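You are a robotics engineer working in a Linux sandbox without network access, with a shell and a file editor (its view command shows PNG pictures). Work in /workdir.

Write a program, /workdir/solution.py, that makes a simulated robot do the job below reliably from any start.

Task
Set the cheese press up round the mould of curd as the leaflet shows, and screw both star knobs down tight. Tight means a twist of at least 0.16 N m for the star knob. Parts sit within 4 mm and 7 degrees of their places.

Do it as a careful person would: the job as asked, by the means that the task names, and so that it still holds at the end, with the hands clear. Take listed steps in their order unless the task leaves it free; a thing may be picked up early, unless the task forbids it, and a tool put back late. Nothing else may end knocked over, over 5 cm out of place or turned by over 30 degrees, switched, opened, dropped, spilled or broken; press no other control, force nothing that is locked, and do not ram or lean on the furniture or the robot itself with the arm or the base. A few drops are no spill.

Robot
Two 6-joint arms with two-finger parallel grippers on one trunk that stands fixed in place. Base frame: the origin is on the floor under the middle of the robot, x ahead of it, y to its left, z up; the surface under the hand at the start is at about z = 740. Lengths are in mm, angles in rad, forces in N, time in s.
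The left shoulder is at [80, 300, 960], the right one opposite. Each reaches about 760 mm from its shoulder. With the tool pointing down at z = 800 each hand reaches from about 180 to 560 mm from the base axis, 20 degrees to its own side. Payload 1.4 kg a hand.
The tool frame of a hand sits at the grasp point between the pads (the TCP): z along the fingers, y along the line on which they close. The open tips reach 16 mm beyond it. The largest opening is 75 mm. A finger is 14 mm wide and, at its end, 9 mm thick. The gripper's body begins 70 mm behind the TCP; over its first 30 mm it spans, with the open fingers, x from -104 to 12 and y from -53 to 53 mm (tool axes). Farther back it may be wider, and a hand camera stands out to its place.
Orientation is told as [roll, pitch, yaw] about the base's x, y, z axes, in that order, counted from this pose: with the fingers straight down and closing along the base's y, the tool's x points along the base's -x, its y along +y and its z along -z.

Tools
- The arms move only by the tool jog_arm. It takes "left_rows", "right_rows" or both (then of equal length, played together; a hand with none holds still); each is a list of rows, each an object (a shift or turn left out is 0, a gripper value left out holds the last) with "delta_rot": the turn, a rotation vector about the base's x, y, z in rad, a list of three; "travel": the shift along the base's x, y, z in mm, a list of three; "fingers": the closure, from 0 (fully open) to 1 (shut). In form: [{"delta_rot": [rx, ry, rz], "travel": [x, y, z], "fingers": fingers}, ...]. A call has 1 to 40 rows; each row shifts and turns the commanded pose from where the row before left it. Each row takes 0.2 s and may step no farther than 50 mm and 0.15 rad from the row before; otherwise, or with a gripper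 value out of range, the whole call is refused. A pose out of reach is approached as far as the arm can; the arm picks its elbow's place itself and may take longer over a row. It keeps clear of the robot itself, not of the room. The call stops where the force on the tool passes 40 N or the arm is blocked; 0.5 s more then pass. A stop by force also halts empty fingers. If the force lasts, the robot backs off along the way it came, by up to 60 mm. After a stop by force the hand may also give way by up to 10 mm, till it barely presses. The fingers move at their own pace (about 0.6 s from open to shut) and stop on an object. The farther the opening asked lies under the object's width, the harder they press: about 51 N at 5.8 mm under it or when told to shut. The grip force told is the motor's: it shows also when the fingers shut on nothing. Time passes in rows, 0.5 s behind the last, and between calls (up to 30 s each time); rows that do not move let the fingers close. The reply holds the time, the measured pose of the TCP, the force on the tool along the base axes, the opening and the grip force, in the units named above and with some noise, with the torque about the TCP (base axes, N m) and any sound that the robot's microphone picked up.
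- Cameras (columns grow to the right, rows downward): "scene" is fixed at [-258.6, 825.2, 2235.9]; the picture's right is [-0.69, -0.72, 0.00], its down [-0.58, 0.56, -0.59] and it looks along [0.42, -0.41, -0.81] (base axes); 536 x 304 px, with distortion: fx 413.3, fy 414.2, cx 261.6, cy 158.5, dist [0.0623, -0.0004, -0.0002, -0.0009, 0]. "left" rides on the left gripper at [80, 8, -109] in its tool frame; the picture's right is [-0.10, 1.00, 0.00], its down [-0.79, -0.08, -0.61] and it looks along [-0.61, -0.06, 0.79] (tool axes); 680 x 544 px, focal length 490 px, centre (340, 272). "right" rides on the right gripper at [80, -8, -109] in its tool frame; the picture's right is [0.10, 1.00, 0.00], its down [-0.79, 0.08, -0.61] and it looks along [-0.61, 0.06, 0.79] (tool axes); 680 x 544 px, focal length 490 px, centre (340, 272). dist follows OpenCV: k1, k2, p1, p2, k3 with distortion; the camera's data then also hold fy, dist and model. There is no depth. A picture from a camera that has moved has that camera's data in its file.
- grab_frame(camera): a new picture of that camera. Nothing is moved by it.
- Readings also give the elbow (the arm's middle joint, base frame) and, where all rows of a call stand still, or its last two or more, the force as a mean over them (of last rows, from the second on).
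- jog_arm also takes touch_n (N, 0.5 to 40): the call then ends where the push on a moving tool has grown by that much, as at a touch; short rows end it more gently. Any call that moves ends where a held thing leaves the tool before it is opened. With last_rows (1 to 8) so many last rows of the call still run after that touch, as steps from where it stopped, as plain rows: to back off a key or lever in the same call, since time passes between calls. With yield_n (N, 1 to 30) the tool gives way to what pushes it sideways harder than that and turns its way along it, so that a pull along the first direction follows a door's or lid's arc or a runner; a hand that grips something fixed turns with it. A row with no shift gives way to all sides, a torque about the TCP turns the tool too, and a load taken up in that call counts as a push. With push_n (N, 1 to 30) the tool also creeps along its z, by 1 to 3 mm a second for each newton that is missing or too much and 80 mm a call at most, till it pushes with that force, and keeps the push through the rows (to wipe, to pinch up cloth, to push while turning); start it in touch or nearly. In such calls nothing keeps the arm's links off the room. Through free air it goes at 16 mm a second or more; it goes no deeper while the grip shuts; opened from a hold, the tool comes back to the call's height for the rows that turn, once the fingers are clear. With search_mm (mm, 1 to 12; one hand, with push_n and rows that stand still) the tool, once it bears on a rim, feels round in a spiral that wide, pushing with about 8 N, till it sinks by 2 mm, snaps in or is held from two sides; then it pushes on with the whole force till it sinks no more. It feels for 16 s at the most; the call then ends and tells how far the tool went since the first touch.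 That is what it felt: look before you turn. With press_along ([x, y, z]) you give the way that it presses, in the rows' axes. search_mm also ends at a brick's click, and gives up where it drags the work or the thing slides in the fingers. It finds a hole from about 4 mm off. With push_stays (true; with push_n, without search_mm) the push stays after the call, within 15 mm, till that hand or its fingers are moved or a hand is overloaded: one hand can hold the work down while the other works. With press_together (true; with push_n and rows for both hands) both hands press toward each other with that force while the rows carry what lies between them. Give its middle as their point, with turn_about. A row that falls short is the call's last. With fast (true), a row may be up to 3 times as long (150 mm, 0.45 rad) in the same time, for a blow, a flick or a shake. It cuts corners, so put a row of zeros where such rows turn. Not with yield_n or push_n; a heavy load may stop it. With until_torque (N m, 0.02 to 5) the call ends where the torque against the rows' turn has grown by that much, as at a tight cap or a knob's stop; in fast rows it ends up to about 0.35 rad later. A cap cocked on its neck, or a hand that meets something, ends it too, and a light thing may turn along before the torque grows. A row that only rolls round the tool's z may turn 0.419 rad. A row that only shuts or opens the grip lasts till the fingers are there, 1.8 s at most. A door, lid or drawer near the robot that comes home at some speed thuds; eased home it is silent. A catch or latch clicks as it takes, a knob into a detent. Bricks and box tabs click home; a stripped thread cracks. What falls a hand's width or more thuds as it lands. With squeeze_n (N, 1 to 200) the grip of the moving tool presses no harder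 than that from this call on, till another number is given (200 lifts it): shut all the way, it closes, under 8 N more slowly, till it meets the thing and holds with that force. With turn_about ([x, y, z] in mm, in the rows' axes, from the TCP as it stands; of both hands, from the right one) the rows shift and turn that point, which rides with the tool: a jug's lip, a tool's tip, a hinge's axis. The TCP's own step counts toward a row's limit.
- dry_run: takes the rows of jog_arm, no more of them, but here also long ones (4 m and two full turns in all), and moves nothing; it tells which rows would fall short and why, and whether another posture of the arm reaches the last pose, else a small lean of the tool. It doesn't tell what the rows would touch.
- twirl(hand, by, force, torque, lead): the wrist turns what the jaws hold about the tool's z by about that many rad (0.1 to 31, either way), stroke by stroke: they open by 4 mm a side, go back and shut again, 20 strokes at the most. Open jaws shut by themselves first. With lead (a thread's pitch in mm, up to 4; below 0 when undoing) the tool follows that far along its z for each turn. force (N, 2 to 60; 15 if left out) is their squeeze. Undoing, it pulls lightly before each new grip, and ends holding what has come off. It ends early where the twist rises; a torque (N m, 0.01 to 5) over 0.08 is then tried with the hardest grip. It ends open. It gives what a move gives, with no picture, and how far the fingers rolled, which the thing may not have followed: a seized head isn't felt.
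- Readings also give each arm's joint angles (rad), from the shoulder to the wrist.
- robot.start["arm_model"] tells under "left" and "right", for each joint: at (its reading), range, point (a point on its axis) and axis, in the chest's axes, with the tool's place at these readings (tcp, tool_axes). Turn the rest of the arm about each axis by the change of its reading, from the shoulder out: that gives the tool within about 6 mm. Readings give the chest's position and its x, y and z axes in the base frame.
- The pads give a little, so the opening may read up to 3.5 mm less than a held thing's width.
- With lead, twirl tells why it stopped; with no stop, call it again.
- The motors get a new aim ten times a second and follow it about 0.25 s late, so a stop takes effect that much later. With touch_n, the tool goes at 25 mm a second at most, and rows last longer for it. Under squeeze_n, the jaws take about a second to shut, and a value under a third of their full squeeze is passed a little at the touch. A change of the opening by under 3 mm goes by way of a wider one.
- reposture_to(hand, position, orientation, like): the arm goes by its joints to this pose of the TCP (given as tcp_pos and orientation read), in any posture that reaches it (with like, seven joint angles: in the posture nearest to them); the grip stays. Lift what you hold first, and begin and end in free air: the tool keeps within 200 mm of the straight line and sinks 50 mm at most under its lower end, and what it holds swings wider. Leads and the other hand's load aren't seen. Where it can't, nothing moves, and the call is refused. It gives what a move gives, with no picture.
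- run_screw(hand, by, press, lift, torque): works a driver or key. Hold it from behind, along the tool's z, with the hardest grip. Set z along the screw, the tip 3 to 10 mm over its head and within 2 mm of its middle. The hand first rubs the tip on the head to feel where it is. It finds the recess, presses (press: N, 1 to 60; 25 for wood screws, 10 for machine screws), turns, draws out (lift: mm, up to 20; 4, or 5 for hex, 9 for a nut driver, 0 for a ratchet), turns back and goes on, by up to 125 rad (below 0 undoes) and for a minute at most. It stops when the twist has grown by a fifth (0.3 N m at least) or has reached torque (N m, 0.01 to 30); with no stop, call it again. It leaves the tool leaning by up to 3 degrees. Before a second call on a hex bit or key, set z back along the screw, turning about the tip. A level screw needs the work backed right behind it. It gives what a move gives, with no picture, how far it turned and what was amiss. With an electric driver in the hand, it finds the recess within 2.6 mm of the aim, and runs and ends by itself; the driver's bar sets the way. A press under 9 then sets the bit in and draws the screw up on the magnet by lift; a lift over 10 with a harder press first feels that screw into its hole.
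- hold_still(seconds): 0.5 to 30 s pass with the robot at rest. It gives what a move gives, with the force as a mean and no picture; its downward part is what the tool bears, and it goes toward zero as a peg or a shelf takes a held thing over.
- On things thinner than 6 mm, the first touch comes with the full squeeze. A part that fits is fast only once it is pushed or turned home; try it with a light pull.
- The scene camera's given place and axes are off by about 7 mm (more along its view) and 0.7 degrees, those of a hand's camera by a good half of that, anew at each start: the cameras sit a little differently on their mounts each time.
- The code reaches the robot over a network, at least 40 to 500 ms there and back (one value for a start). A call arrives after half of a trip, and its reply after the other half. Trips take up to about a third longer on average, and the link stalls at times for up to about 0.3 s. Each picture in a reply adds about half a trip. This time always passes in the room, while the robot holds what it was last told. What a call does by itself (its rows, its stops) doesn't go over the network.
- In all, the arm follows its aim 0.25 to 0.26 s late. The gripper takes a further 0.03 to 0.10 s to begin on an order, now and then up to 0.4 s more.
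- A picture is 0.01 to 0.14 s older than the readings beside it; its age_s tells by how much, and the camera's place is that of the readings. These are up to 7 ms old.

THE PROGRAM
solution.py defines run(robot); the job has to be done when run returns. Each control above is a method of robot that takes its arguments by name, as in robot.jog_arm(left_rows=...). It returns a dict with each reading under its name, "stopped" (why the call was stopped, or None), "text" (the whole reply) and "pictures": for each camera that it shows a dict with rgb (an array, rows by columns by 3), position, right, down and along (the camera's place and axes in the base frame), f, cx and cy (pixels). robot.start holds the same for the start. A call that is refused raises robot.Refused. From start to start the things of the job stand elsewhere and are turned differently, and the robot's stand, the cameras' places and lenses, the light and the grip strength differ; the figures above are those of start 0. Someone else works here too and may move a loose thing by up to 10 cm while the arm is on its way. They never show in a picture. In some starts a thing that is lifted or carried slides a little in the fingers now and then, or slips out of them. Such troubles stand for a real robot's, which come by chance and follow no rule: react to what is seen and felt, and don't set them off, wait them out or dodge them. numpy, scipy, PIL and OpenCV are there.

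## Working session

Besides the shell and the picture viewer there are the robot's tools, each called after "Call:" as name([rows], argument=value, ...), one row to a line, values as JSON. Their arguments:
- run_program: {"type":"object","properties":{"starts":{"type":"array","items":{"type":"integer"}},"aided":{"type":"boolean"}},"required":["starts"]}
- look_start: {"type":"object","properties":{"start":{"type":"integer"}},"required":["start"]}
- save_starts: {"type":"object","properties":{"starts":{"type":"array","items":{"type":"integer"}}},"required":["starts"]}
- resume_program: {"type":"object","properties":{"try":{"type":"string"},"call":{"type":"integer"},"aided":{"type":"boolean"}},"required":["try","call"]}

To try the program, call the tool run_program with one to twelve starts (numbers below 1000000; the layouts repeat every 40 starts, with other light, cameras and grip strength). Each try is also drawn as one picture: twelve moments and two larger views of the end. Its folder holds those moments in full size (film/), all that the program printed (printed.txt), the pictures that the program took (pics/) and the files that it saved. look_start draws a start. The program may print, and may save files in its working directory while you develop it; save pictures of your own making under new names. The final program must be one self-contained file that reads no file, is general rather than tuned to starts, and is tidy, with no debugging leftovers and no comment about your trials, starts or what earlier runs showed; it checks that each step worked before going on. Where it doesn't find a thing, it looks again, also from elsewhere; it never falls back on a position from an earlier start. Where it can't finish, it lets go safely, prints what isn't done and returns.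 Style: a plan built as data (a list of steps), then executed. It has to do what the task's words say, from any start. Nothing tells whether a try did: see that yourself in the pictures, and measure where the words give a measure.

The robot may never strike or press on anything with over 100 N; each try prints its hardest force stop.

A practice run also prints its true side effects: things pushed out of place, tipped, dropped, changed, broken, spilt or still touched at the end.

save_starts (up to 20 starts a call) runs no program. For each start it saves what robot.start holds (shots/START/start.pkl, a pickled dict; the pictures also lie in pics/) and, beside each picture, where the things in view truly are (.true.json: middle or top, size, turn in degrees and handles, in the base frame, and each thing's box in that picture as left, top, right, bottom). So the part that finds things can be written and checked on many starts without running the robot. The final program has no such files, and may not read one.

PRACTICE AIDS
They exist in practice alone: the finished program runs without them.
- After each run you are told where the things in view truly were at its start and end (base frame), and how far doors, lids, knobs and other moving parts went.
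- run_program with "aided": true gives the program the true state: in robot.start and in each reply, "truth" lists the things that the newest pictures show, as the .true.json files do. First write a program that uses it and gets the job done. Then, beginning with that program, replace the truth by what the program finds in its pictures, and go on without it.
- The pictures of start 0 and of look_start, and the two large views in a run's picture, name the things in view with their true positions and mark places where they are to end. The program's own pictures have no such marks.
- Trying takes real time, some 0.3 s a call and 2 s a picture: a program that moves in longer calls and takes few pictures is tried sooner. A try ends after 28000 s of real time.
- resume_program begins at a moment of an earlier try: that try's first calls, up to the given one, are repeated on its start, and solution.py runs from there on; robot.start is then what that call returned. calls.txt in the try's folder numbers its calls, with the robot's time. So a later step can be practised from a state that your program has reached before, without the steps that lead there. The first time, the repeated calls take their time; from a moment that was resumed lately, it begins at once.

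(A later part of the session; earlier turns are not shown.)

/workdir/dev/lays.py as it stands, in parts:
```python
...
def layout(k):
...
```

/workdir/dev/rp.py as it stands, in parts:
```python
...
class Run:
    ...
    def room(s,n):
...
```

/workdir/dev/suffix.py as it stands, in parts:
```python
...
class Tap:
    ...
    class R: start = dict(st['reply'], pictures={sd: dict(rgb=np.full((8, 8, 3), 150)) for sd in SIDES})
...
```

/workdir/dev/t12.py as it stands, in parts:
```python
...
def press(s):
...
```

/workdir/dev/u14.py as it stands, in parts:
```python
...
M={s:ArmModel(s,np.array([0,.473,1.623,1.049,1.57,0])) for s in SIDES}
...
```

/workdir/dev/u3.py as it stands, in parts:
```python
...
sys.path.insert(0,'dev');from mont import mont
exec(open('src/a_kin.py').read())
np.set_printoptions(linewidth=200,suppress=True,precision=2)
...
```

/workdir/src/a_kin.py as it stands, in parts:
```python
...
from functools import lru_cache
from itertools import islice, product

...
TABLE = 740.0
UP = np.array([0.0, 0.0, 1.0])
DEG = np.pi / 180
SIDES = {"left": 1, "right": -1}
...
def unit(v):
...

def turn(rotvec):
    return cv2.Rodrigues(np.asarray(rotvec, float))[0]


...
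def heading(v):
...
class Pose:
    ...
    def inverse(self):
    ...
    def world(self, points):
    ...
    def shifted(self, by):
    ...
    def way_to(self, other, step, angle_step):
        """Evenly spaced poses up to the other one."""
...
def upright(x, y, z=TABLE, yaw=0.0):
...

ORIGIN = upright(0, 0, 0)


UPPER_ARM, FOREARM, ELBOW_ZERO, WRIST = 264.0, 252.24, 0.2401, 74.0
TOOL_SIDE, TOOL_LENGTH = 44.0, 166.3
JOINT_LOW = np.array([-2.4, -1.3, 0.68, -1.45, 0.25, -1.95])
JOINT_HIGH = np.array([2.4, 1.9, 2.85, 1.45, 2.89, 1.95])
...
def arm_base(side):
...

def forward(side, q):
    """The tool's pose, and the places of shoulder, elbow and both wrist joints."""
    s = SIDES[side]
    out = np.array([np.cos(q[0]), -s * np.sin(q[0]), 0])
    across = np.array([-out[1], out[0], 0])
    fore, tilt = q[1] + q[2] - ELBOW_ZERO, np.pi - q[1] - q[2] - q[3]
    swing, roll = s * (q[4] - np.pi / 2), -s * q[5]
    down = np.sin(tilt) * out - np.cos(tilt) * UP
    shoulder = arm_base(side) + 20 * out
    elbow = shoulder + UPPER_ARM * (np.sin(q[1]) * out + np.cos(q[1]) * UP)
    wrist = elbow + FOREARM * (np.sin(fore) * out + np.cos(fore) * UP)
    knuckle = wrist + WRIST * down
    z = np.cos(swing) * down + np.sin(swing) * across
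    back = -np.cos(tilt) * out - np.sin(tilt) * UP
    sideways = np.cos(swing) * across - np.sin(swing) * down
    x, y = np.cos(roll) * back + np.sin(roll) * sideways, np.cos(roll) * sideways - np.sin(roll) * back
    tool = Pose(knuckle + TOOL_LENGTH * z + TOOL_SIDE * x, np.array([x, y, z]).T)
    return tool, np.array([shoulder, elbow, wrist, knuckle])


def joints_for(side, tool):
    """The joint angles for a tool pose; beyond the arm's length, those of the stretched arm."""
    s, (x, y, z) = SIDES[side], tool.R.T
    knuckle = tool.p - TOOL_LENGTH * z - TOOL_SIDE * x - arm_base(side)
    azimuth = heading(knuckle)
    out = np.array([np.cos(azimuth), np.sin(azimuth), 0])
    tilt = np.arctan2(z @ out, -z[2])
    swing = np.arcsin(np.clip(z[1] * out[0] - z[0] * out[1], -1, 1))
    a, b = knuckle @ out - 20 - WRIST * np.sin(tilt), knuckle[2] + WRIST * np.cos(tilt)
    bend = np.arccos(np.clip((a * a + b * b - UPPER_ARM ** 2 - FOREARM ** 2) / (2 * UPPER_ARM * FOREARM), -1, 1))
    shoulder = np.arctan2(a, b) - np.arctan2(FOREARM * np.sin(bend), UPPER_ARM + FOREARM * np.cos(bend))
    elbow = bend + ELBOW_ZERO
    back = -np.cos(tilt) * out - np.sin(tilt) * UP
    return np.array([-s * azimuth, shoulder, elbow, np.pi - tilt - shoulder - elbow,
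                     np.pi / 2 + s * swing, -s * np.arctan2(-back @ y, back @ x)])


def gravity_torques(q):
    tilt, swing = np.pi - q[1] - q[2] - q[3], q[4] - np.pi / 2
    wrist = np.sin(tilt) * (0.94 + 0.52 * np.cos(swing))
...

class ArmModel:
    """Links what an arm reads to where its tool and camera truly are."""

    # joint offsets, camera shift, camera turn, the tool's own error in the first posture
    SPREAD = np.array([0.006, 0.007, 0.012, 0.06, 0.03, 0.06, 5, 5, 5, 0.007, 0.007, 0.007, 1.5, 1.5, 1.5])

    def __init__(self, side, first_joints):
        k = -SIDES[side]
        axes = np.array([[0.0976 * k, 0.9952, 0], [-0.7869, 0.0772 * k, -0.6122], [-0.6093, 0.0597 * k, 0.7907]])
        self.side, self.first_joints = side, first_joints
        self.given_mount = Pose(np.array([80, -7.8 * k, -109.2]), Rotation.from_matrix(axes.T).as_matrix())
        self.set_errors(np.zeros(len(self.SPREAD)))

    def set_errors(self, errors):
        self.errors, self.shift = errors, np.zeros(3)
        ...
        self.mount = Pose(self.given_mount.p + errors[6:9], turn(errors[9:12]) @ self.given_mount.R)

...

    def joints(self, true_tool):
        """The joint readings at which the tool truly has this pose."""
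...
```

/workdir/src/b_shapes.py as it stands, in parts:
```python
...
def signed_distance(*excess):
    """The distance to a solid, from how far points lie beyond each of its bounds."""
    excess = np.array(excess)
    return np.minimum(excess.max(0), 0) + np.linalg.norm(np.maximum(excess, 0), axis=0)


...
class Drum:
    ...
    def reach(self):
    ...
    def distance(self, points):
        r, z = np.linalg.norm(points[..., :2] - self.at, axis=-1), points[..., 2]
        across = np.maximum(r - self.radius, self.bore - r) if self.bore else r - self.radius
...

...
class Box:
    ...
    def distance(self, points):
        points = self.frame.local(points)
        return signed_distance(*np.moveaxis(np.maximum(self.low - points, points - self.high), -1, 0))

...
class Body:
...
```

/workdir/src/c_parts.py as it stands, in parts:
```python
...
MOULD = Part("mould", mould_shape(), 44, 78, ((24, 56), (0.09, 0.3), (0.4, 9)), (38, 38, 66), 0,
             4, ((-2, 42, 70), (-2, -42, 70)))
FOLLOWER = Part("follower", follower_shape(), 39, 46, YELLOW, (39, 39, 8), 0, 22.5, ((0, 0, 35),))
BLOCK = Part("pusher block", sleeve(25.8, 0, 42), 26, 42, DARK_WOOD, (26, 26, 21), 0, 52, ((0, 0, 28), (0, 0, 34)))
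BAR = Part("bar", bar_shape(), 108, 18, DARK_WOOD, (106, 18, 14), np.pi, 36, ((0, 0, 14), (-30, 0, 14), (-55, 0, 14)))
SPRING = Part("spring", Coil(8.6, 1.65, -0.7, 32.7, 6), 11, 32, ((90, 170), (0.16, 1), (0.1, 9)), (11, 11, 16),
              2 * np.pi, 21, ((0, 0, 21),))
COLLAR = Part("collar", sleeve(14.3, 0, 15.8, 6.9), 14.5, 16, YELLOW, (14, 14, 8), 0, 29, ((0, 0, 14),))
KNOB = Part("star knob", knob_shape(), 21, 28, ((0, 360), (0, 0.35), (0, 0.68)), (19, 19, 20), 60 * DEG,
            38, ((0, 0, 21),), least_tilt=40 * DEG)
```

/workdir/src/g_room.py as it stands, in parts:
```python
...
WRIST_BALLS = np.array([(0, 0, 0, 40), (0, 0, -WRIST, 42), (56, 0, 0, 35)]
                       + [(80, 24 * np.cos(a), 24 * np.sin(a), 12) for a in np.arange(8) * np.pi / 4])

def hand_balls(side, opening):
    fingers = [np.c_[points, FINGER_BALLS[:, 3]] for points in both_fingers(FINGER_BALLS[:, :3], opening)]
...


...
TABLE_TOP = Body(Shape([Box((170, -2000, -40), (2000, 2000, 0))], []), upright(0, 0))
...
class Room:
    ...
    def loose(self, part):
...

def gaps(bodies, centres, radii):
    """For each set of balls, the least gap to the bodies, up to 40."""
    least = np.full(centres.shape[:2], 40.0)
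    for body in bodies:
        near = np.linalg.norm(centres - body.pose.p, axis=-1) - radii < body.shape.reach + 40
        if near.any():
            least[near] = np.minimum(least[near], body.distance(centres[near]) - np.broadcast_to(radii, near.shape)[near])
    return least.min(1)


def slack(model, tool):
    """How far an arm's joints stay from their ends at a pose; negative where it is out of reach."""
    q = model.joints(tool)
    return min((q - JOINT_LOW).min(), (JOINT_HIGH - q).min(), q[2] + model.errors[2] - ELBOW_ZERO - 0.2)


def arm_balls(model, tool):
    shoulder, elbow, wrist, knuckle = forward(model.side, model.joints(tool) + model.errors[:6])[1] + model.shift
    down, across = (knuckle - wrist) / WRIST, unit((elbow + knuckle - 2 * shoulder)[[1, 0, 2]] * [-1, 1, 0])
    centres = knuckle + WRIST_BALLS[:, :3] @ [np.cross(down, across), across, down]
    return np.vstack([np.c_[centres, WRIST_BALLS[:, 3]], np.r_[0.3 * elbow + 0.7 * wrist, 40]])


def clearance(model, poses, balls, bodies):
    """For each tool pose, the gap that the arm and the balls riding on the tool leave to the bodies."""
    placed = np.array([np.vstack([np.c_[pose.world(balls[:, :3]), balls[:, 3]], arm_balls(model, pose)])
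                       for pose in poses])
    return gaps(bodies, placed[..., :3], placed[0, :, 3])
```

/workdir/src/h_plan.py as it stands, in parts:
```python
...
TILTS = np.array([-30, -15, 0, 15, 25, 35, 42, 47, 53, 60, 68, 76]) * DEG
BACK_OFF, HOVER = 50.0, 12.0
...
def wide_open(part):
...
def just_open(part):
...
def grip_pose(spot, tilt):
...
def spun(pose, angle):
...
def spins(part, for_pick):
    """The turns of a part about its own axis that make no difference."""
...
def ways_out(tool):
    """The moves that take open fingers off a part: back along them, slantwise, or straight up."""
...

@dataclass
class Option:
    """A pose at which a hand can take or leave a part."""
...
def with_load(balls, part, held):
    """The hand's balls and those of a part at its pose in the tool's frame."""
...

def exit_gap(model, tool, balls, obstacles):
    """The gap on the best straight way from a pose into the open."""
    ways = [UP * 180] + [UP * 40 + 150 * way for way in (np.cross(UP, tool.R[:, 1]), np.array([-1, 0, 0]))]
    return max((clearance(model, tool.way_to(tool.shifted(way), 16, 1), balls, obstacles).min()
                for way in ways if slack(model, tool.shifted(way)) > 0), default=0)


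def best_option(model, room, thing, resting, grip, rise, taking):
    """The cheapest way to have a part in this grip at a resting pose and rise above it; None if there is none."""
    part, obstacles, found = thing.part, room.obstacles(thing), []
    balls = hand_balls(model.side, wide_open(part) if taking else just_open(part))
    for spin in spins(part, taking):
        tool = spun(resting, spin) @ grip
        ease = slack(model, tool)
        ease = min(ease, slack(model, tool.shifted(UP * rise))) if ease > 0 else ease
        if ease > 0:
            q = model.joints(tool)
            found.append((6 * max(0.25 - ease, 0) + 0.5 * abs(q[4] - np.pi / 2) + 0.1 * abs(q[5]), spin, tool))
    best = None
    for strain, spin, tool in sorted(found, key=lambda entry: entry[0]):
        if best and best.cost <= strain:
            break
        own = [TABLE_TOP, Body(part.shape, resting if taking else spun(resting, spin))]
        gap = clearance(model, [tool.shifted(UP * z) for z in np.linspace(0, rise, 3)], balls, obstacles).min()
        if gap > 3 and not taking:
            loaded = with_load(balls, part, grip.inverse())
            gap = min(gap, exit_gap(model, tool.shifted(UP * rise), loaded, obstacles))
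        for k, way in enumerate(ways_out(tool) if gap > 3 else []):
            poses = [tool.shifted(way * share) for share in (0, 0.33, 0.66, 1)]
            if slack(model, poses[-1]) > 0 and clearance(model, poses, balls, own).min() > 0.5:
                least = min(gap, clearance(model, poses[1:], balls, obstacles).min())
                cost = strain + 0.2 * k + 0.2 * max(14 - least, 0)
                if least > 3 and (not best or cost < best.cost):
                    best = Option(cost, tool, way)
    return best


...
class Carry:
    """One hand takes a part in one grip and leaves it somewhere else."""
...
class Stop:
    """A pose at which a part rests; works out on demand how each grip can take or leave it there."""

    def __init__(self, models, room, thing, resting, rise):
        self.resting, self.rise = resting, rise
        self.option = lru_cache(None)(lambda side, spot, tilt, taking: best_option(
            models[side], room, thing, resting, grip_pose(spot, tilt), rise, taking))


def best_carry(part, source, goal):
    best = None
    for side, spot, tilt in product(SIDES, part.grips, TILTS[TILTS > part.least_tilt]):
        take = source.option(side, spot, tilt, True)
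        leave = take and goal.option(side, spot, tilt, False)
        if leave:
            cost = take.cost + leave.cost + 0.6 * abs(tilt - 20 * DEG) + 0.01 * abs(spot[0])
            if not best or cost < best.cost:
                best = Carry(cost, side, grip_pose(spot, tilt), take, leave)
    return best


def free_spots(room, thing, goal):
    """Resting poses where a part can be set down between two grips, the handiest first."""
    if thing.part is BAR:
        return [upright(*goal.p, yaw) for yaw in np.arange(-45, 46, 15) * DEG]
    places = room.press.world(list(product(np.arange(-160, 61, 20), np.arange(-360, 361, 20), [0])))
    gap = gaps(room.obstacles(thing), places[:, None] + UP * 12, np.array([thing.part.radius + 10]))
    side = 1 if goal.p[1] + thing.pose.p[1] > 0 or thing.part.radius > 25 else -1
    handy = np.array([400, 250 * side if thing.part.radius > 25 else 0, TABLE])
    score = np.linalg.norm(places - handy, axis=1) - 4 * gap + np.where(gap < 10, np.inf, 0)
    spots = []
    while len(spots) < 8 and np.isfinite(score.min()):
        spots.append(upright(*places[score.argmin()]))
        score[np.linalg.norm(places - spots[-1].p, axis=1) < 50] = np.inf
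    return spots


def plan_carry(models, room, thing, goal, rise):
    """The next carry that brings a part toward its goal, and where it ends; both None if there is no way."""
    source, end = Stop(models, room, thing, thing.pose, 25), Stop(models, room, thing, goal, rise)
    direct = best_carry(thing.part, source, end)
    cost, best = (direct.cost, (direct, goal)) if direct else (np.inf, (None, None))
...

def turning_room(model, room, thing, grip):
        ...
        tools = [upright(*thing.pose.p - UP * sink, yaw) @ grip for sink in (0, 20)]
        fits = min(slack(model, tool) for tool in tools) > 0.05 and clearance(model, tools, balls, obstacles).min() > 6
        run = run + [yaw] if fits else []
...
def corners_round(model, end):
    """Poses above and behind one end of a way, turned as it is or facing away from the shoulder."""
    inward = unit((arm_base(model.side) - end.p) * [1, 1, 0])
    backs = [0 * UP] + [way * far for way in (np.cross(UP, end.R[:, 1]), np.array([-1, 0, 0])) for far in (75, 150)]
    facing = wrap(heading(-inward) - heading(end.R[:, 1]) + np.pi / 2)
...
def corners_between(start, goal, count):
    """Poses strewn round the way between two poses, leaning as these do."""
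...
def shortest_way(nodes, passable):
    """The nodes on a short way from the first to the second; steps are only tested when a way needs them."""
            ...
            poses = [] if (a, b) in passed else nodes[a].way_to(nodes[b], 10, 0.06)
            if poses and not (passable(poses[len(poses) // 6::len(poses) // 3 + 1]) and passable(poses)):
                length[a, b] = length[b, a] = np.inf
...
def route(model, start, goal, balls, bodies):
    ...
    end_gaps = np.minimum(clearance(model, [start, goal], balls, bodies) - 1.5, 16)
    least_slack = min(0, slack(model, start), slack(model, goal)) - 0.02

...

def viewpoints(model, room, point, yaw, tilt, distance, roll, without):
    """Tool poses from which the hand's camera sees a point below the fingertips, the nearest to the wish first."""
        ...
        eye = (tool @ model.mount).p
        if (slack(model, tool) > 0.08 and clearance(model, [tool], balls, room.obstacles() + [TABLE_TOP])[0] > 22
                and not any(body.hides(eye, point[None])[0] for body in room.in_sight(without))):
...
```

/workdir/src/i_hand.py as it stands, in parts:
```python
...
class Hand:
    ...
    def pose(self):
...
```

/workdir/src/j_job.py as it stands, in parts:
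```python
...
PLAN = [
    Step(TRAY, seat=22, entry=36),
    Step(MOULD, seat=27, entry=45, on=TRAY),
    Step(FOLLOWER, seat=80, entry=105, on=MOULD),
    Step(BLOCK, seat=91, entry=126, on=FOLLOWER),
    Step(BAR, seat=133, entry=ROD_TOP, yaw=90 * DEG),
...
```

```bash
cd /workdir && python - <<'E'
s=open('src/a_kin.py').read()
s=s.replace("UP = np.array([0.0, 0.0, 1.0])","AHEAD, LEFT, UP = np.eye(3)")
s=s.replace('''def turn(rotvec):''','''def dot(a, b):
    return (a * b).sum(-1, keepdims=True)


def turn(rotvec):''')
s=s.replace('''ORIGIN = upright(0, 0, 0)

''','''def stacked(poses):
    """Many poses as one, for working on all of them at once."""
    return Pose(np.array([pose.p for pose in poses]), np.array([pose.R for pose in poses]))


ORIGIN = upright(0, 0, 0)
''')
a=s.index("def forward(");b=s.index("class ArmModel")
s=s[:a]+'''def forward(side, q):
    """The tool's pose, and the places of the elbow and both wrist joints."""
    s, q = SIDES[side], q.T[..., None]
    out, across = np.cos(q[0]) * AHEAD - s * np.sin(q[0]) * LEFT, s * np.sin(q[0]) * AHEAD + np.cos(q[0]) * LEFT
    fore, tilt = q[1] + q[2] - ELBOW_ZERO, np.pi - q[1] - q[2] - q[3]
    swing, roll = s * (q[4] - np.pi / 2), -s * q[5]
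    down, back = np.sin(tilt) * out - np.cos(tilt) * UP, -np.cos(tilt) * out - np.sin(tilt) * UP
    elbow = arm_base(side) + 20 * out + UPPER_ARM * (np.sin(q[1]) * out + np.cos(q[1]) * UP)
    wrist = elbow + FOREARM * (np.sin(fore) * out + np.cos(fore) * UP)
    knuckle = wrist + WRIST * down
    z, sideways = np.cos(swing) * down + np.sin(swing) * across, np.cos(swing) * across - np.sin(swing) * down
    x, y = np.cos(roll) * back + np.sin(roll) * sideways, np.cos(roll) * sideways - np.sin(roll) * back
    return Pose(knuckle + TOOL_LENGTH * z + TOOL_SIDE * x, np.stack([x, y, z], -1)), np.array([elbow, wrist, knuckle])


def joints_for(side, tool):
    """The joint angles for a tool pose; beyond the arm's length, those of the stretched arm."""
    s, (x, y, z) = SIDES[side], (tool.R[..., k] for k in range(3))
    knuckle = tool.p - TOOL_LENGTH * z - TOOL_SIDE * x - arm_base(side)
    azimuth = np.arctan2(dot(knuckle, LEFT), dot(knuckle, AHEAD))
    out, across = np.cos(azimuth) * AHEAD + np.sin(azimuth) * LEFT, np.cos(azimuth) * LEFT - np.sin(azimuth) * AHEAD
    tilt, swing = np.arctan2(dot(z, out), -dot(z, UP)), np.arcsin(dot(z, across).clip(-1, 1))
    a, b = dot(knuckle, out) - 20 - WRIST * np.sin(tilt), dot(knuckle, UP) + WRIST * np.cos(tilt)
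    bend = np.arccos(((a * a + b * b - UPPER_ARM ** 2 - FOREARM ** 2) / (2 * UPPER_ARM * FOREARM)).clip(-1, 1))
    shoulder = np.arctan2(a, b) - np.arctan2(FOREARM * np.sin(bend), UPPER_ARM + FOREARM * np.cos(bend))
    elbow, back = bend + ELBOW_ZERO, -np.cos(tilt) * out - np.sin(tilt) * UP
    return np.concatenate([-s * azimuth, shoulder, elbow, np.pi - tilt - shoulder - elbow, np.pi / 2 + s * swing,
                           -s * np.arctan2(-dot(back, y), dot(back, x))], -1)


def gravity_torques(q):
    q = q.T
    tilt, swing = np.pi - q[1] - q[2] - q[3], q[4] - np.pi / 2
    wrist = np.sin(tilt) * (0.94 + 0.52 * np.cos(swing))
    elbow, none = wrist + 4.8 * np.sin(q[1] + q[2] - ELBOW_ZERO), 0 * wrist
    return np.array([none, elbow + 7.8 * np.sin(q[1]), elbow, wrist, -0.52 * np.sin(swing) * np.cos(tilt), none]).T


'''+s[b:]
open('src/a_kin.py','w').write(s)

s=open('src/g_room.py').read()
a=s.index("def gaps(")
s=s[:a]+'''def gaps(bodies, centres, radii):
    """For each set of balls, the least gap to the bodies, up to 30."""
    least, radii = np.full(centres.shape[:2], 30.0), np.broadcast_to(radii, centres.shape[:2])
    squares = dot(centres, centres)[..., 0]
    for body in bodies:
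        near = squares - 2 * centres @ body.pose.p + body.pose.p @ body.pose.p < (body.shape.reach + 30 + radii) ** 2
        if near.any():
            least[near] = np.minimum(least[near], body.distance(centres[near]) - radii[near])
    return least.min(1)


def slack(model, poses):
    """For each tool pose, how far the joints stay from their ends; negative where it is out of reach."""
    q = model.joints(stacked(poses))
    return np.c_[q - JOINT_LOW, JOINT_HIGH - q, q[:, 2] + model.errors[2] - ELBOW_ZERO - 0.2].min(1)


def clearance(model, poses, balls, bodies):
    """For each tool pose, the gap that the arm and the balls riding on the tool leave to the bodies."""
    tools = stacked(poses)
    elbow, wrist, knuckle = forward(model.side, model.joints(tools) + model.errors[:6])[1] + model.shift
    down, across = (knuckle - wrist) / WRIST, unit((knuckle - arm_base(model.side))[:, [1, 0, 2]] * [-1, 1, 0])
    centres = np.hstack([tools.p[:, None] + balls[:, :3] @ tools.R.transpose(0, 2, 1),
                         knuckle[:, None] + WRIST_BALLS[:, :3] @ np.stack([np.cross(down, across), across, down], 1),
                         (0.3 * elbow + 0.7 * wrist)[:, None]])
    return gaps(bodies, centres, np.r_[balls[:, 3], WRIST_BALLS[:, 3], 40])
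'''
open('src/g_room.py','w').write(s)

s=open('src/b_shapes.py').read()
s=s.replace("r, z = np.linalg.norm(points[..., :2] - self.at, axis=-1), points[..., 2]","r, z = np.hypot(points[:, 0] - self.at[0], points[:, 1] - self.at[1]), points[:, 2]")
s=s.replace("return signed_distance(*np.moveaxis(np.maximum(self.low - points, points - self.high), -1, 0))","return signed_distance(*np.maximum(self.low - points, points - self.high).T)")
s=s.replace("np.linalg.norm(np.maximum(excess, 0), axis=0)","np.sqrt((np.maximum(excess, 0) ** 2).sum(0))")
open('src/b_shapes.py','w').write(s)

s=open('src/h_plan.py').read()
a=s.index("def exit_gap(");b=s.index("@dataclass\nclass Carry")
s=s[:a]+'''def exit_gap(model, tool, balls, obstacles):
    """The gap on the best straight way from a pose into the open."""
    ways = [UP * 180] + [UP * 40 + 150 * way for way in (np.cross(UP, tool.R[:, 1]), -AHEAD)]
    ends = [tool.shifted(way) for way in ways]
    return max((clearance(model, tool.way_to(end, 16, 1), balls, obstacles).min()
                for end, ease in zip(ends, slack(model, ends)) if ease > 0), default=0)


def best_option(model, room, thing, resting, grip, rise, taking):
    """The cheapest way to have a part in this grip at a resting pose and rise above it; None if there is none."""
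    part, obstacles, best = thing.part, room.obstacles(thing), None
    balls = hand_balls(model.side, wide_open(part) if taking else just_open(part))
    tools = [spun(resting, spin) @ grip for spin in spins(part, taking)]
    ease = np.minimum(slack(model, tools), slack(model, [tool.shifted(UP * rise) for tool in tools]))
    q = model.joints(stacked(tools))
    strains = 6 * np.maximum(0.25 - ease, 0) + 0.5 * np.abs(q[:, 4] - np.pi / 2) + 0.1 * np.abs(q[:, 5])
    reached = [k for k in np.argsort(strains) if ease[k] > 0]
    for k, gap in zip(reached, reached and clearance(model, [tools[k] for k in reached], balls, obstacles)):
        tool, own = tools[k], [TABLE_TOP, Body(part.shape, resting if taking else tools[k] @ grip.inverse())]
        if gap < 3 or (best and best.cost <= strains[k] + 0.2 * max(14 - gap, 0)):
            continue
        gap = min(gap, *clearance(model, [tool.shifted(UP * rise * share) for share in (0.5, 1)], balls, obstacles))
        if gap > 3 and not taking:
            loaded = with_load(balls, part, grip.inverse())
            gap = min(gap, exit_gap(model, tool.shifted(UP * rise), loaded, obstacles))
        for rank, way in enumerate(ways_out(tool) if gap > 3 else []):
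            poses = [tool.shifted(way * share) for share in (0, 0.33, 0.66, 1)]
            if slack(model, poses).min() > 0 and clearance(model, poses, balls, own).min() > 0.5:
                least = min(gap, clearance(model, poses[1:], balls, obstacles).min())
                cost = strains[k] + 0.2 * rank + 0.2 * max(14 - least, 0)
                if least > 3 and (not best or cost < best.cost):
                    best = Option(cost, tool, way)
    return best


'''+s[b:]
s=s.replace("fits = min(slack(model, tool) for tool in tools) > 0.05","fits = slack(model, tools).min() > 0.05")
s=s.replace("(np.cross(UP, end.R[:, 1]), np.array([-1, 0, 0]))","(np.cross(UP, end.R[:, 1]), -AHEAD)")
a=s.index("    least_slack =");b=s.index("def viewpoints(")
s=s[:a]+'''    least_slack = min(0, *slack(model, [start, goal])) - 0.02

    def passable(poses):
        from_ends = np.linalg.norm(stacked(poses).p[:, None] - [start.p, goal.p], axis=2)
        margins = np.minimum((end_gaps + 0.1 * from_ends).min(1), 16)
        return (slack(model, poses) > least_slack) & (clearance(model, poses, balls, bodies) > margins)

    if passable(start.way_to(goal, 10, 0.06)).all():
        return [goal]
    for count in (60, 400):
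        corners = corners_round(model, start) + corners_round(model, goal) + corners_between(start, goal, count)
        way = shortest_way([start, goal, *compress(corners, passable(corners))], passable)
        if way:
            return way
    return None


'''+s[b:]
s=s.replace("if poses and not (passable(poses[len(poses) // 6::len(poses) // 3 + 1]) and passable(poses)):","if poses and not (passable(poses[len(poses) // 8::len(poses) // 4 + 1]).all() and passable(poses).all()):")
s=s.replace("if (slack(model, tool) > 0.08 and","if (slack(model, [tool])[0] > 0.08 and")
open('src/h_plan.py','w').write(s)
s=open('src/a_kin.py').read().replace("import islice, product","import compress, islice, product");open('src/a_kin.py','w').write(s)
s=open('src/g_room.py').read().replace("def hand_balls","def hand_balls");open('src/g_room.py','w').write(s)
E
export OMP_NUM_THREADS=1; python -m cProfile -s tottime dev/u14.py None 31 2>&1 | head -18 | cut -c1-200
```

```text
31 [554.  -5.] tray l25/2.0|moul FAIL[731. 163.]|foll l47/0.4|bloc l35/1.3|bar l25/0.9 l68/2.5|spri l35/1.1|spri r35/1.1|coll r47/2.5|coll r35/1.2|knob r53/1.1|knob r42/0.5 33
         5185873 function calls (5167680 primitive calls) in 34.676 seconds

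   Ordered by: internal time

   ncalls  tottime  percall  cumtime  percall filename:lineno(function)
     7428    4.353    0.001   16.597    0.002 g_room.py:112(gaps)
   461150    2.776    0.000    2.776    0.000 {method 'reduce' of 'numpy.ufunc' objects}
    14342    2.443    0.000    4.128    0.000 a_kin.py:140(joints_for)
    93136    2.297    0.000    4.189    0.000 b_shapes.py:5(signed_distance)
    47221    2.060    0.000    5.621    0.000 b_shapes.py:59(distance)
    45915    1.689    0.000    3.318    0.000 b_shapes.py:37(distance)
    75014    1.612    0.000    1.612    0.000 a_kin.py:86(local)
     7422    1.350    0.000    1.653    0.000 a_kin.py:125(forward)
    28686    1.293    0.000    1.428    0.000 a_kin.py:155(gravity_torques)
     7418    1.248    0.000   24.915    0.003 g_room.py:129(clearance)
295243/294979    1.009    0.000    1.028    0.000 {built-in method numpy.array}
    17185    0.808    0.000    1.070    0.000 _index_tricks_impl.py:344(__getitem__)
```

```bash
cd /workdir && export OMP_NUM_THREADS=1; cat > dev/y6.py <<'E'
from u14 import *
k,i=int(sys.argv[1]),int(sys.argv[2]);room=layout(k)
for step in PLAN[:i]:
    th=max(room.loose(step.part),key=lambda t:t.pose.p[1]);th.pose=room.press@upright(*step.at,step.seat,step.yaw);th.fitted=True
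step=PLAN[i];part=step.part;th=max(room.loose(part),key=lambda t:t.pose.p[1]);goal=room.press@upright(*step.at,step.seat,step.yaw)
print(room.press.p,th.pose.p,'leaflet',room.fixtures[3].pose.p,[(t.part.name[-4:],t.pose.p[:2]) for t in room.things if not t.fitted])
src,end=Stop(M,room,th,th.pose,25),Stop(M,room,th,goal,step.entry-step.seat+HOVER)
f=lambda o:f'{o.cost:.1f}@{heading(o.tool.R[:,1])/DEG-90:.0f}' if o else '-'
for sd in SIDES:
    for spot in part.grips:
        print(sd,spot,' '.join(f'{t/DEG:.0f}[{f(src.option(sd,spot,t,True))} {f(end.option(sd,spot,t,False))}]' for t in TILTS))
        print('   reach',[round(slack(M[sd],[spun(th.pose,s)@grip_pose(spot,t) for s in spins(part,True)]).max(),2).item() for t in TILTS])
E
python dev/y6.py 31 1; (python dev/u14.py None $(seq 0 2 39) > dev/o1.txt 2>&1 &  python dev/u14.py None $(seq 1 2 39) > dev/o2.txt 2>&1; wait); cat dev/o1.txt dev/o2.txt | sort -n | grep -E "FAIL|NOROUTE|Error" | cut -c1-260;  cat dev/o1.txt dev/o2.txt | wc -l
```

```text
[554.  -5. 740.] [731. 163. 740.] leaflet [ 633.74 -153.27  740.  ] [('ould', array([731., 163.])), ('ower', array([701., 325.])), ('lock', array([519., 358.])), ('bar', array([434.,  42.])), ('ring', array([ 475., -382.])), ('llar', array([ 483., -322.])), ('ring', array([ 403., -198.])), ('llar', array([ 489., -238.])), ('knob', array([ 564., -168.])), ('knob', array([ 409., -302.]))]
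left (-2, 42, 70) -30[- -] -15[- -] 0[- -] 15[- -] 25[- -] 35[- 3.0@30] 42[- 0.4@30] 47[- 0.4@20] 53[0.2@-2 -] 60[0.0@-12 -] 68[- -] 76[- -]
   reach [-0.44, -0.45, -0.45, -0.45, -0.45, -0.44, -0.44, -0.02, 0.27, 0.47, 0.63, 0.73]
left (-2, -42, 70) -30[- -] -15[- -] 0[- -] 15[- -] 25[- 1.3@-60] 35[- 0.1@-50] 42[- 0.0@-40] 47[- 0.0@-40] 53[0.2@-22 -] 60[0.0@-12 -] 68[- -] 76[- -]
   reach [-0.44, -0.45, -0.45, -0.45, -0.45, -0.44, -0.44, -0.02, 0.26, 0.47, 0.63, 0.73]
right (-2, 42, 70) -30[- -] -15[- -] 0[- -] 15[- -] 25[- 0.9@60] 35[- 0.1@50] 42[- 0.0@40] 47[- 0.0@40] 53[- -] 60[- -] 68[- -] 76[- -]
   reach [-0.44, -0.45, -0.45, -0.45, -0.45, -0.44, -0.44, -0.45, -0.44, -0.45, -0.44, -0.45]
right (-2, -42, 70) -30[- -] -15[- -] 0[- -] 15[- -] 25[- -] 35[- 2.1@-40] 42[- 0.4@-30] 47[- 0.4@-20] 53[- -] 60[- -] 68[- -] 76[- -]
   reach [-0.44, -0.45, -0.45, -0.45, -0.45, -0.45, -0.44, -0.44, -0.45, -0.45, -0.45, -0.45]
14 [454. -55.] tray l15/1.7|moul l35/0.2|foll l25/0.1|bloc l35/1.3|bar r25/2.5|spri FAIL[372. -97.]|spri r15/1.0|coll r35/1.5|coll r15/1.1|knob r42/0.5|knob r42/0.6 18
18 [554. -55.] tray l35/2.2|moul FAIL[736. 124.]|foll l42/0.3|bloc l60/2.1|bar l35/1.3 l68/2.2|spri l42/1.2|spri r35/1.1|coll r47/1.4|coll r35/1.2|knob r53/1.0|knob r42/0.5 27
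25 [454.  45.] tray l15/1.8|moul l25/0.3|foll l15/0.1|bloc l15/0.9|bar l25/3.9|spri FAIL[463. -79.]|spri r25/1.2|coll l42/1.3|coll r25/1.1|knob l42/0.6|knob r42/0.7 21
31 [554.  -5.] tray l25/2.0|moul FAIL[731. 163.]|foll l47/0.4|bloc l35/1.3|bar l25/0.9 l68/2.5|spri l35/1.1|spri r35/1.1|coll r47/2.5|coll r35/1.2|knob r53/1.1|knob r42/0.5 30
38 [554.  -5.] tray l25/2.0|moul l42/0.3|foll l35/0.2|bloc l35/1.3|bar FAIL[460. -53.]|spri r53/1.3|spri r35/1.1|coll l35/1.2|coll r35/1.3|knob r53/0.6|knob r42/0.5 16
40
```

```bash
cd /workdir && export OMP_NUM_THREADS=1; for a in "14 5" "25 5" "38 4"; do python dev/y6.py $a | grep -v reach | sed 's/ -\?[0-9]*\[- -\]//g' | cut -c1-420; done; cat dev/o1.txt dev/o2.txt | sort -n | cut -d']' -f2- | tr '|' '\n' | awk '{n=0; for(i=1;i<=NF;i++) if($i ~ /\//) n++; if(n>1) print}' | tr '\n' ';'
```

```text
[454. -55. 740.] [372. -97. 740.] leaflet [ 547.5 -205.   740. ] [('ring', array([ 310., -408.])), ('llar', array([ 352., -298.])), ('ring', array([372., -97.])), ('llar', array([ 294., -337.])), ('knob', array([ 403., -361.])), ('knob', array([ 477., -228.]))]
left (0, 0, 21) -30[- 1.7@80] 25[- 0.9@-30] 35[- 1.0@-30] 42[- 1.1@-50] 47[- 1.0@-30] 53[- 0.9@-30] 60[- 0.9@-30] 68[- 0.8@-30] 76[- 0.7@-30]
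right (0, 0, 21) 25[- 2.3@40] 35[- 0.9@40] 42[- 1.0@40] 47[- 1.0@50] 53[- 0.9@40] 60[- 0.8@40] 68[- 0.7@40] 76[- 0.6@40]
[454.  45. 740.] [463. -79. 740.] leaflet [539.56 -99.63 740.  ] [('ring', array([463., -79.])), ('llar', array([ 340., -233.])), ('ring', array([ 415., -278.])), ('llar', array([ 476., -298.])), ('knob', array([ 402., -330.])), ('knob', array([ 417., -217.]))]
left (0, 0, 21) -30[- 1.2@90] -15[- 1.8@90] 15[- 1.0@-20] 25[- 0.9@-20] 35[- 1.1@-40] 42[- 1.0@-20] 47[- 1.0@-20] 53[- 0.9@-20] 60[- 0.9@-20] 68[- 0.9@-40] 76[- 0.9@-40]
right (0, 0, 21) 42[- 1.3@50] 47[- 1.0@50] 53[- 0.9@50] 60[- 0.8@50] 68[- 0.7@50] 76[- 0.6@50]
[554.  -5. 740.] [460. -53. 740.] leaflet [ 637.51 -131.32  740.  ] [('bar', array([460., -53.])), ('ring', array([ 436., -309.])), ('llar', array([392.,  11.])), ('ring', array([ 557., -172.])), ('llar', array([ 381., -305.])), ('knob', array([ 489., -232.])), ('knob', array([ 556., -334.]))]
left (0, 0, 14)
left (-30, 0, 14)
left (-55, 0, 14) 60[- 3.2@-90] 68[- 1.4@-90] 76[- 1.9@-90]
right (0, 0, 14)
right (-30, 0, 14)
right (-55, 0, 14) 60[- 3.2@90] 68[- 1.5@90] 76[- 2.2@90]
bar r35/1.1 r76/2.3;bar r25/0.7 r68/2.5;spri r42/1.7 l35/1.1;bar r25/0.8 r68/2.3;coll r42/0.8 l15/0.9;bar l35/1.1 l76/1.9;bar l15/1.5 l68/2.4;bar l35/1.2 l76/1.9;bar r35/1.2 r68/2.4;knob r53/0.7 l42/0.5;bar l25/2.6 r68/2.4;bar r15/1.5 l76/2.1;bar l15/0.8 l68/2.4;bar l35/1.3 l68/2.2;bar r25/1.0 r68/2.4;bar l47/1.3 l76/2.2;bar l15/0.8 l68/2.4;bar l15/1.0 r68/2.4;bar r25/1.0 r68/2.4;bar r25/0.9 r68/2.4;bar l15/0.7 l68/2.4;bar l25/0.9 l68/2.5;bar l35/1.2 l68/2.1;bar l35/1.2 l76/1.9;bar l35/1.7 l76/1.9;bar l15/0.8 l68/2.4;
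```

```bash
cd /workdir && export OMP_NUM_THREADS=1; python - <<'E'
s=open('src/c_parts.py').read()
s=s.replace("4, ((-2, 42, 70), (-2, -42, 70)))","4, ((-2, 42, 70), (-2, -42, 70), (4, 41, 73), (4, -41, 73)))")
s=s.replace("np.pi, 36, ((0, 0, 14), (-30, 0, 14), (-55, 0, 14)))","np.pi,\n           36, ((0, 0, 14), (-30, 0, 14), (-55, 0, 14), (-85, 0, 14)))")
s=s.replace("21, ((0, 0, 21),))","21, ((0, 0, 21), (-3, 0, 28)))")
s=s.replace("29, ((0, 0, 14),))","29, ((0, 0, 14), (-3, 0, 16)))")
s=s.replace("38, ((0, 0, 21),), least","38, ((6, 0, 22), (0, 0, 23)), least")
open('src/c_parts.py','w').write(s)
s=open('src/h_plan.py').read()
a=s.index("def best_carry(");b=s.index("def plan_carry(")
s=s[:a]+'''def best_carry(part, source, goal):
    grips = [(0.6 * abs(tilt - 20 * DEG) + 0.4 * rank, spot, tilt)
             for (rank, spot), tilt in product(enumerate(part.grips), TILTS)]
    best = None
    for (cost, spot, tilt), side in product(sorted(grips), SIDES):
        take = (not best or cost < best.cost) and source.option(side, spot, tilt, True)
        leave = take and goal.option(side, spot, tilt, False)
        if leave and (not best or cost + take.cost + leave.cost < best.cost):
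            best = Carry(cost + take.cost + leave.cost, side, grip_pose(spot, tilt), take, leave)
    return best


def free_spots(room, thing, goal):
    """Resting poses where a part can be set down between two grips, the handiest first."""
    if thing.part is BAR:
        return [upright(*goal.p, yaw) for yaw in np.arange(-45, 46, 15) * DEG]
    places = room.press.world(list(product(np.arange(-160, 121, 20), np.arange(-360, 361, 20), [0])))
    gap = gaps(room.obstacles(thing), places[:, None] + UP * 12, np.array([thing.part.radius + 25]))
    score = np.linalg.norm(places - (thing.pose.p + [400, 0, TABLE]) / 2, axis=1) - 5 * gap + np.where(gap < 0, np.inf, 0)
    spots = []
    while len(spots) < 10 and np.isfinite(score.min()):
        spots.append(upright(*places[score.argmin()]))
        score[np.linalg.norm(places - spots[-1].p, axis=1) < 60] = np.inf
    return spots


'''+s[b:]
s=s.replace("best = Carry(cost + take.cost","best = Carry(cost + take.cost")
s=s.replace('''        take = (not best or cost < best.cost) and source''','''        take = (not best or cost < best.cost) and source''')
s=s.replace('''    best = None
    for (cost, spot, tilt), side in product(sorted(grips), SIDES):''','''    best = None
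    for (cost, spot, tilt), side in product(sorted(grips), SIDES):''')
s=s.replace("leave = take and goal.option(side, spot, tilt, False)","leave = take and tilt >= goal.least_tilt and goal.option(side, spot, tilt, False)")
s=s.replace('''    def __init__(self, models, room, thing, resting, rise):
        self.resting, self.rise = resting, rise
''','''    def __init__(self, models, room, thing, resting, rise, least_tilt=-np.inf):
        self.least_tilt = least_tilt
''').replace("Stop(models, room, thing, goal, rise)\n","Stop(models, room, thing, goal, rise, thing.part.least_tilt)\n")
open('src/h_plan.py','w').write(s)
E
python dev/u14.py None 14 18 25 > dev/o1.txt & python dev/u14.py None 31 38 2 7; wait; cat dev/o1.txt
```

```text
31 [554.  -5.] tray r47/2.2|moul l60/1.7|foll l47/0.4|bloc l35/1.7|bar l25/1.1 l68/2.7|spri l35/1.1|spri r35/1.1|coll r53/1.7|coll r35/1.2|knob r53/0.9|knob r42/0.3 37
38 [554.  -5.] tray r47/2.2|moul l42/0.7|foll l35/0.2|bloc l35/1.7|bar r35/2.8 r68/2.8|spri r53/1.3|spri r35/1.1|coll l35/1.2|coll r35/1.3|knob r53/0.5|knob r42/0.3 31
2 [454.  95.] tray l15/2.3|moul l25/0.5|foll l15/0.1|bloc l35/1.7|bar r35/1.9|spri l15/0.8|spri l35/1.1|coll l25/1.4|coll r25/1.1|knob l42/0.3|knob r42/0.4 24
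7 [ 504. -105.] tray r25/1.9|moul l35/0.6|foll l42/0.4|bloc r47/1.8|bar l47/3.2|spri r35/1.2|spri r25/1.1|coll r35/1.2|coll r25/1.1|knob r42/0.7|knob r47/0.3 23
14 [454. -55.] tray r15/1.8|moul l35/0.6|foll l25/0.1|bloc l35/1.7|bar l35/2.0|spri r35/3.1|spri r15/1.0|coll r35/1.5|coll r15/1.1|knob r47/0.5|knob r42/0.3 22
18 [554. -55.] tray l53/2.5|moul l60/1.7|foll l42/0.3|bloc l60/2.5|bar l35/1.6 l68/2.5|spri l42/1.2|spri r35/1.1|coll r47/1.4|coll r35/1.2|knob r47/0.9|knob r42/0.3 28
25 [454.  45.] tray l15/2.2|moul l25/0.7|foll l15/0.1|bloc l15/1.3|bar r35/2.1|spri r47/4.0|spri r25/1.2|coll l42/1.3|coll r25/1.1|knob r47/0.4|knob r42/0.5 23
```

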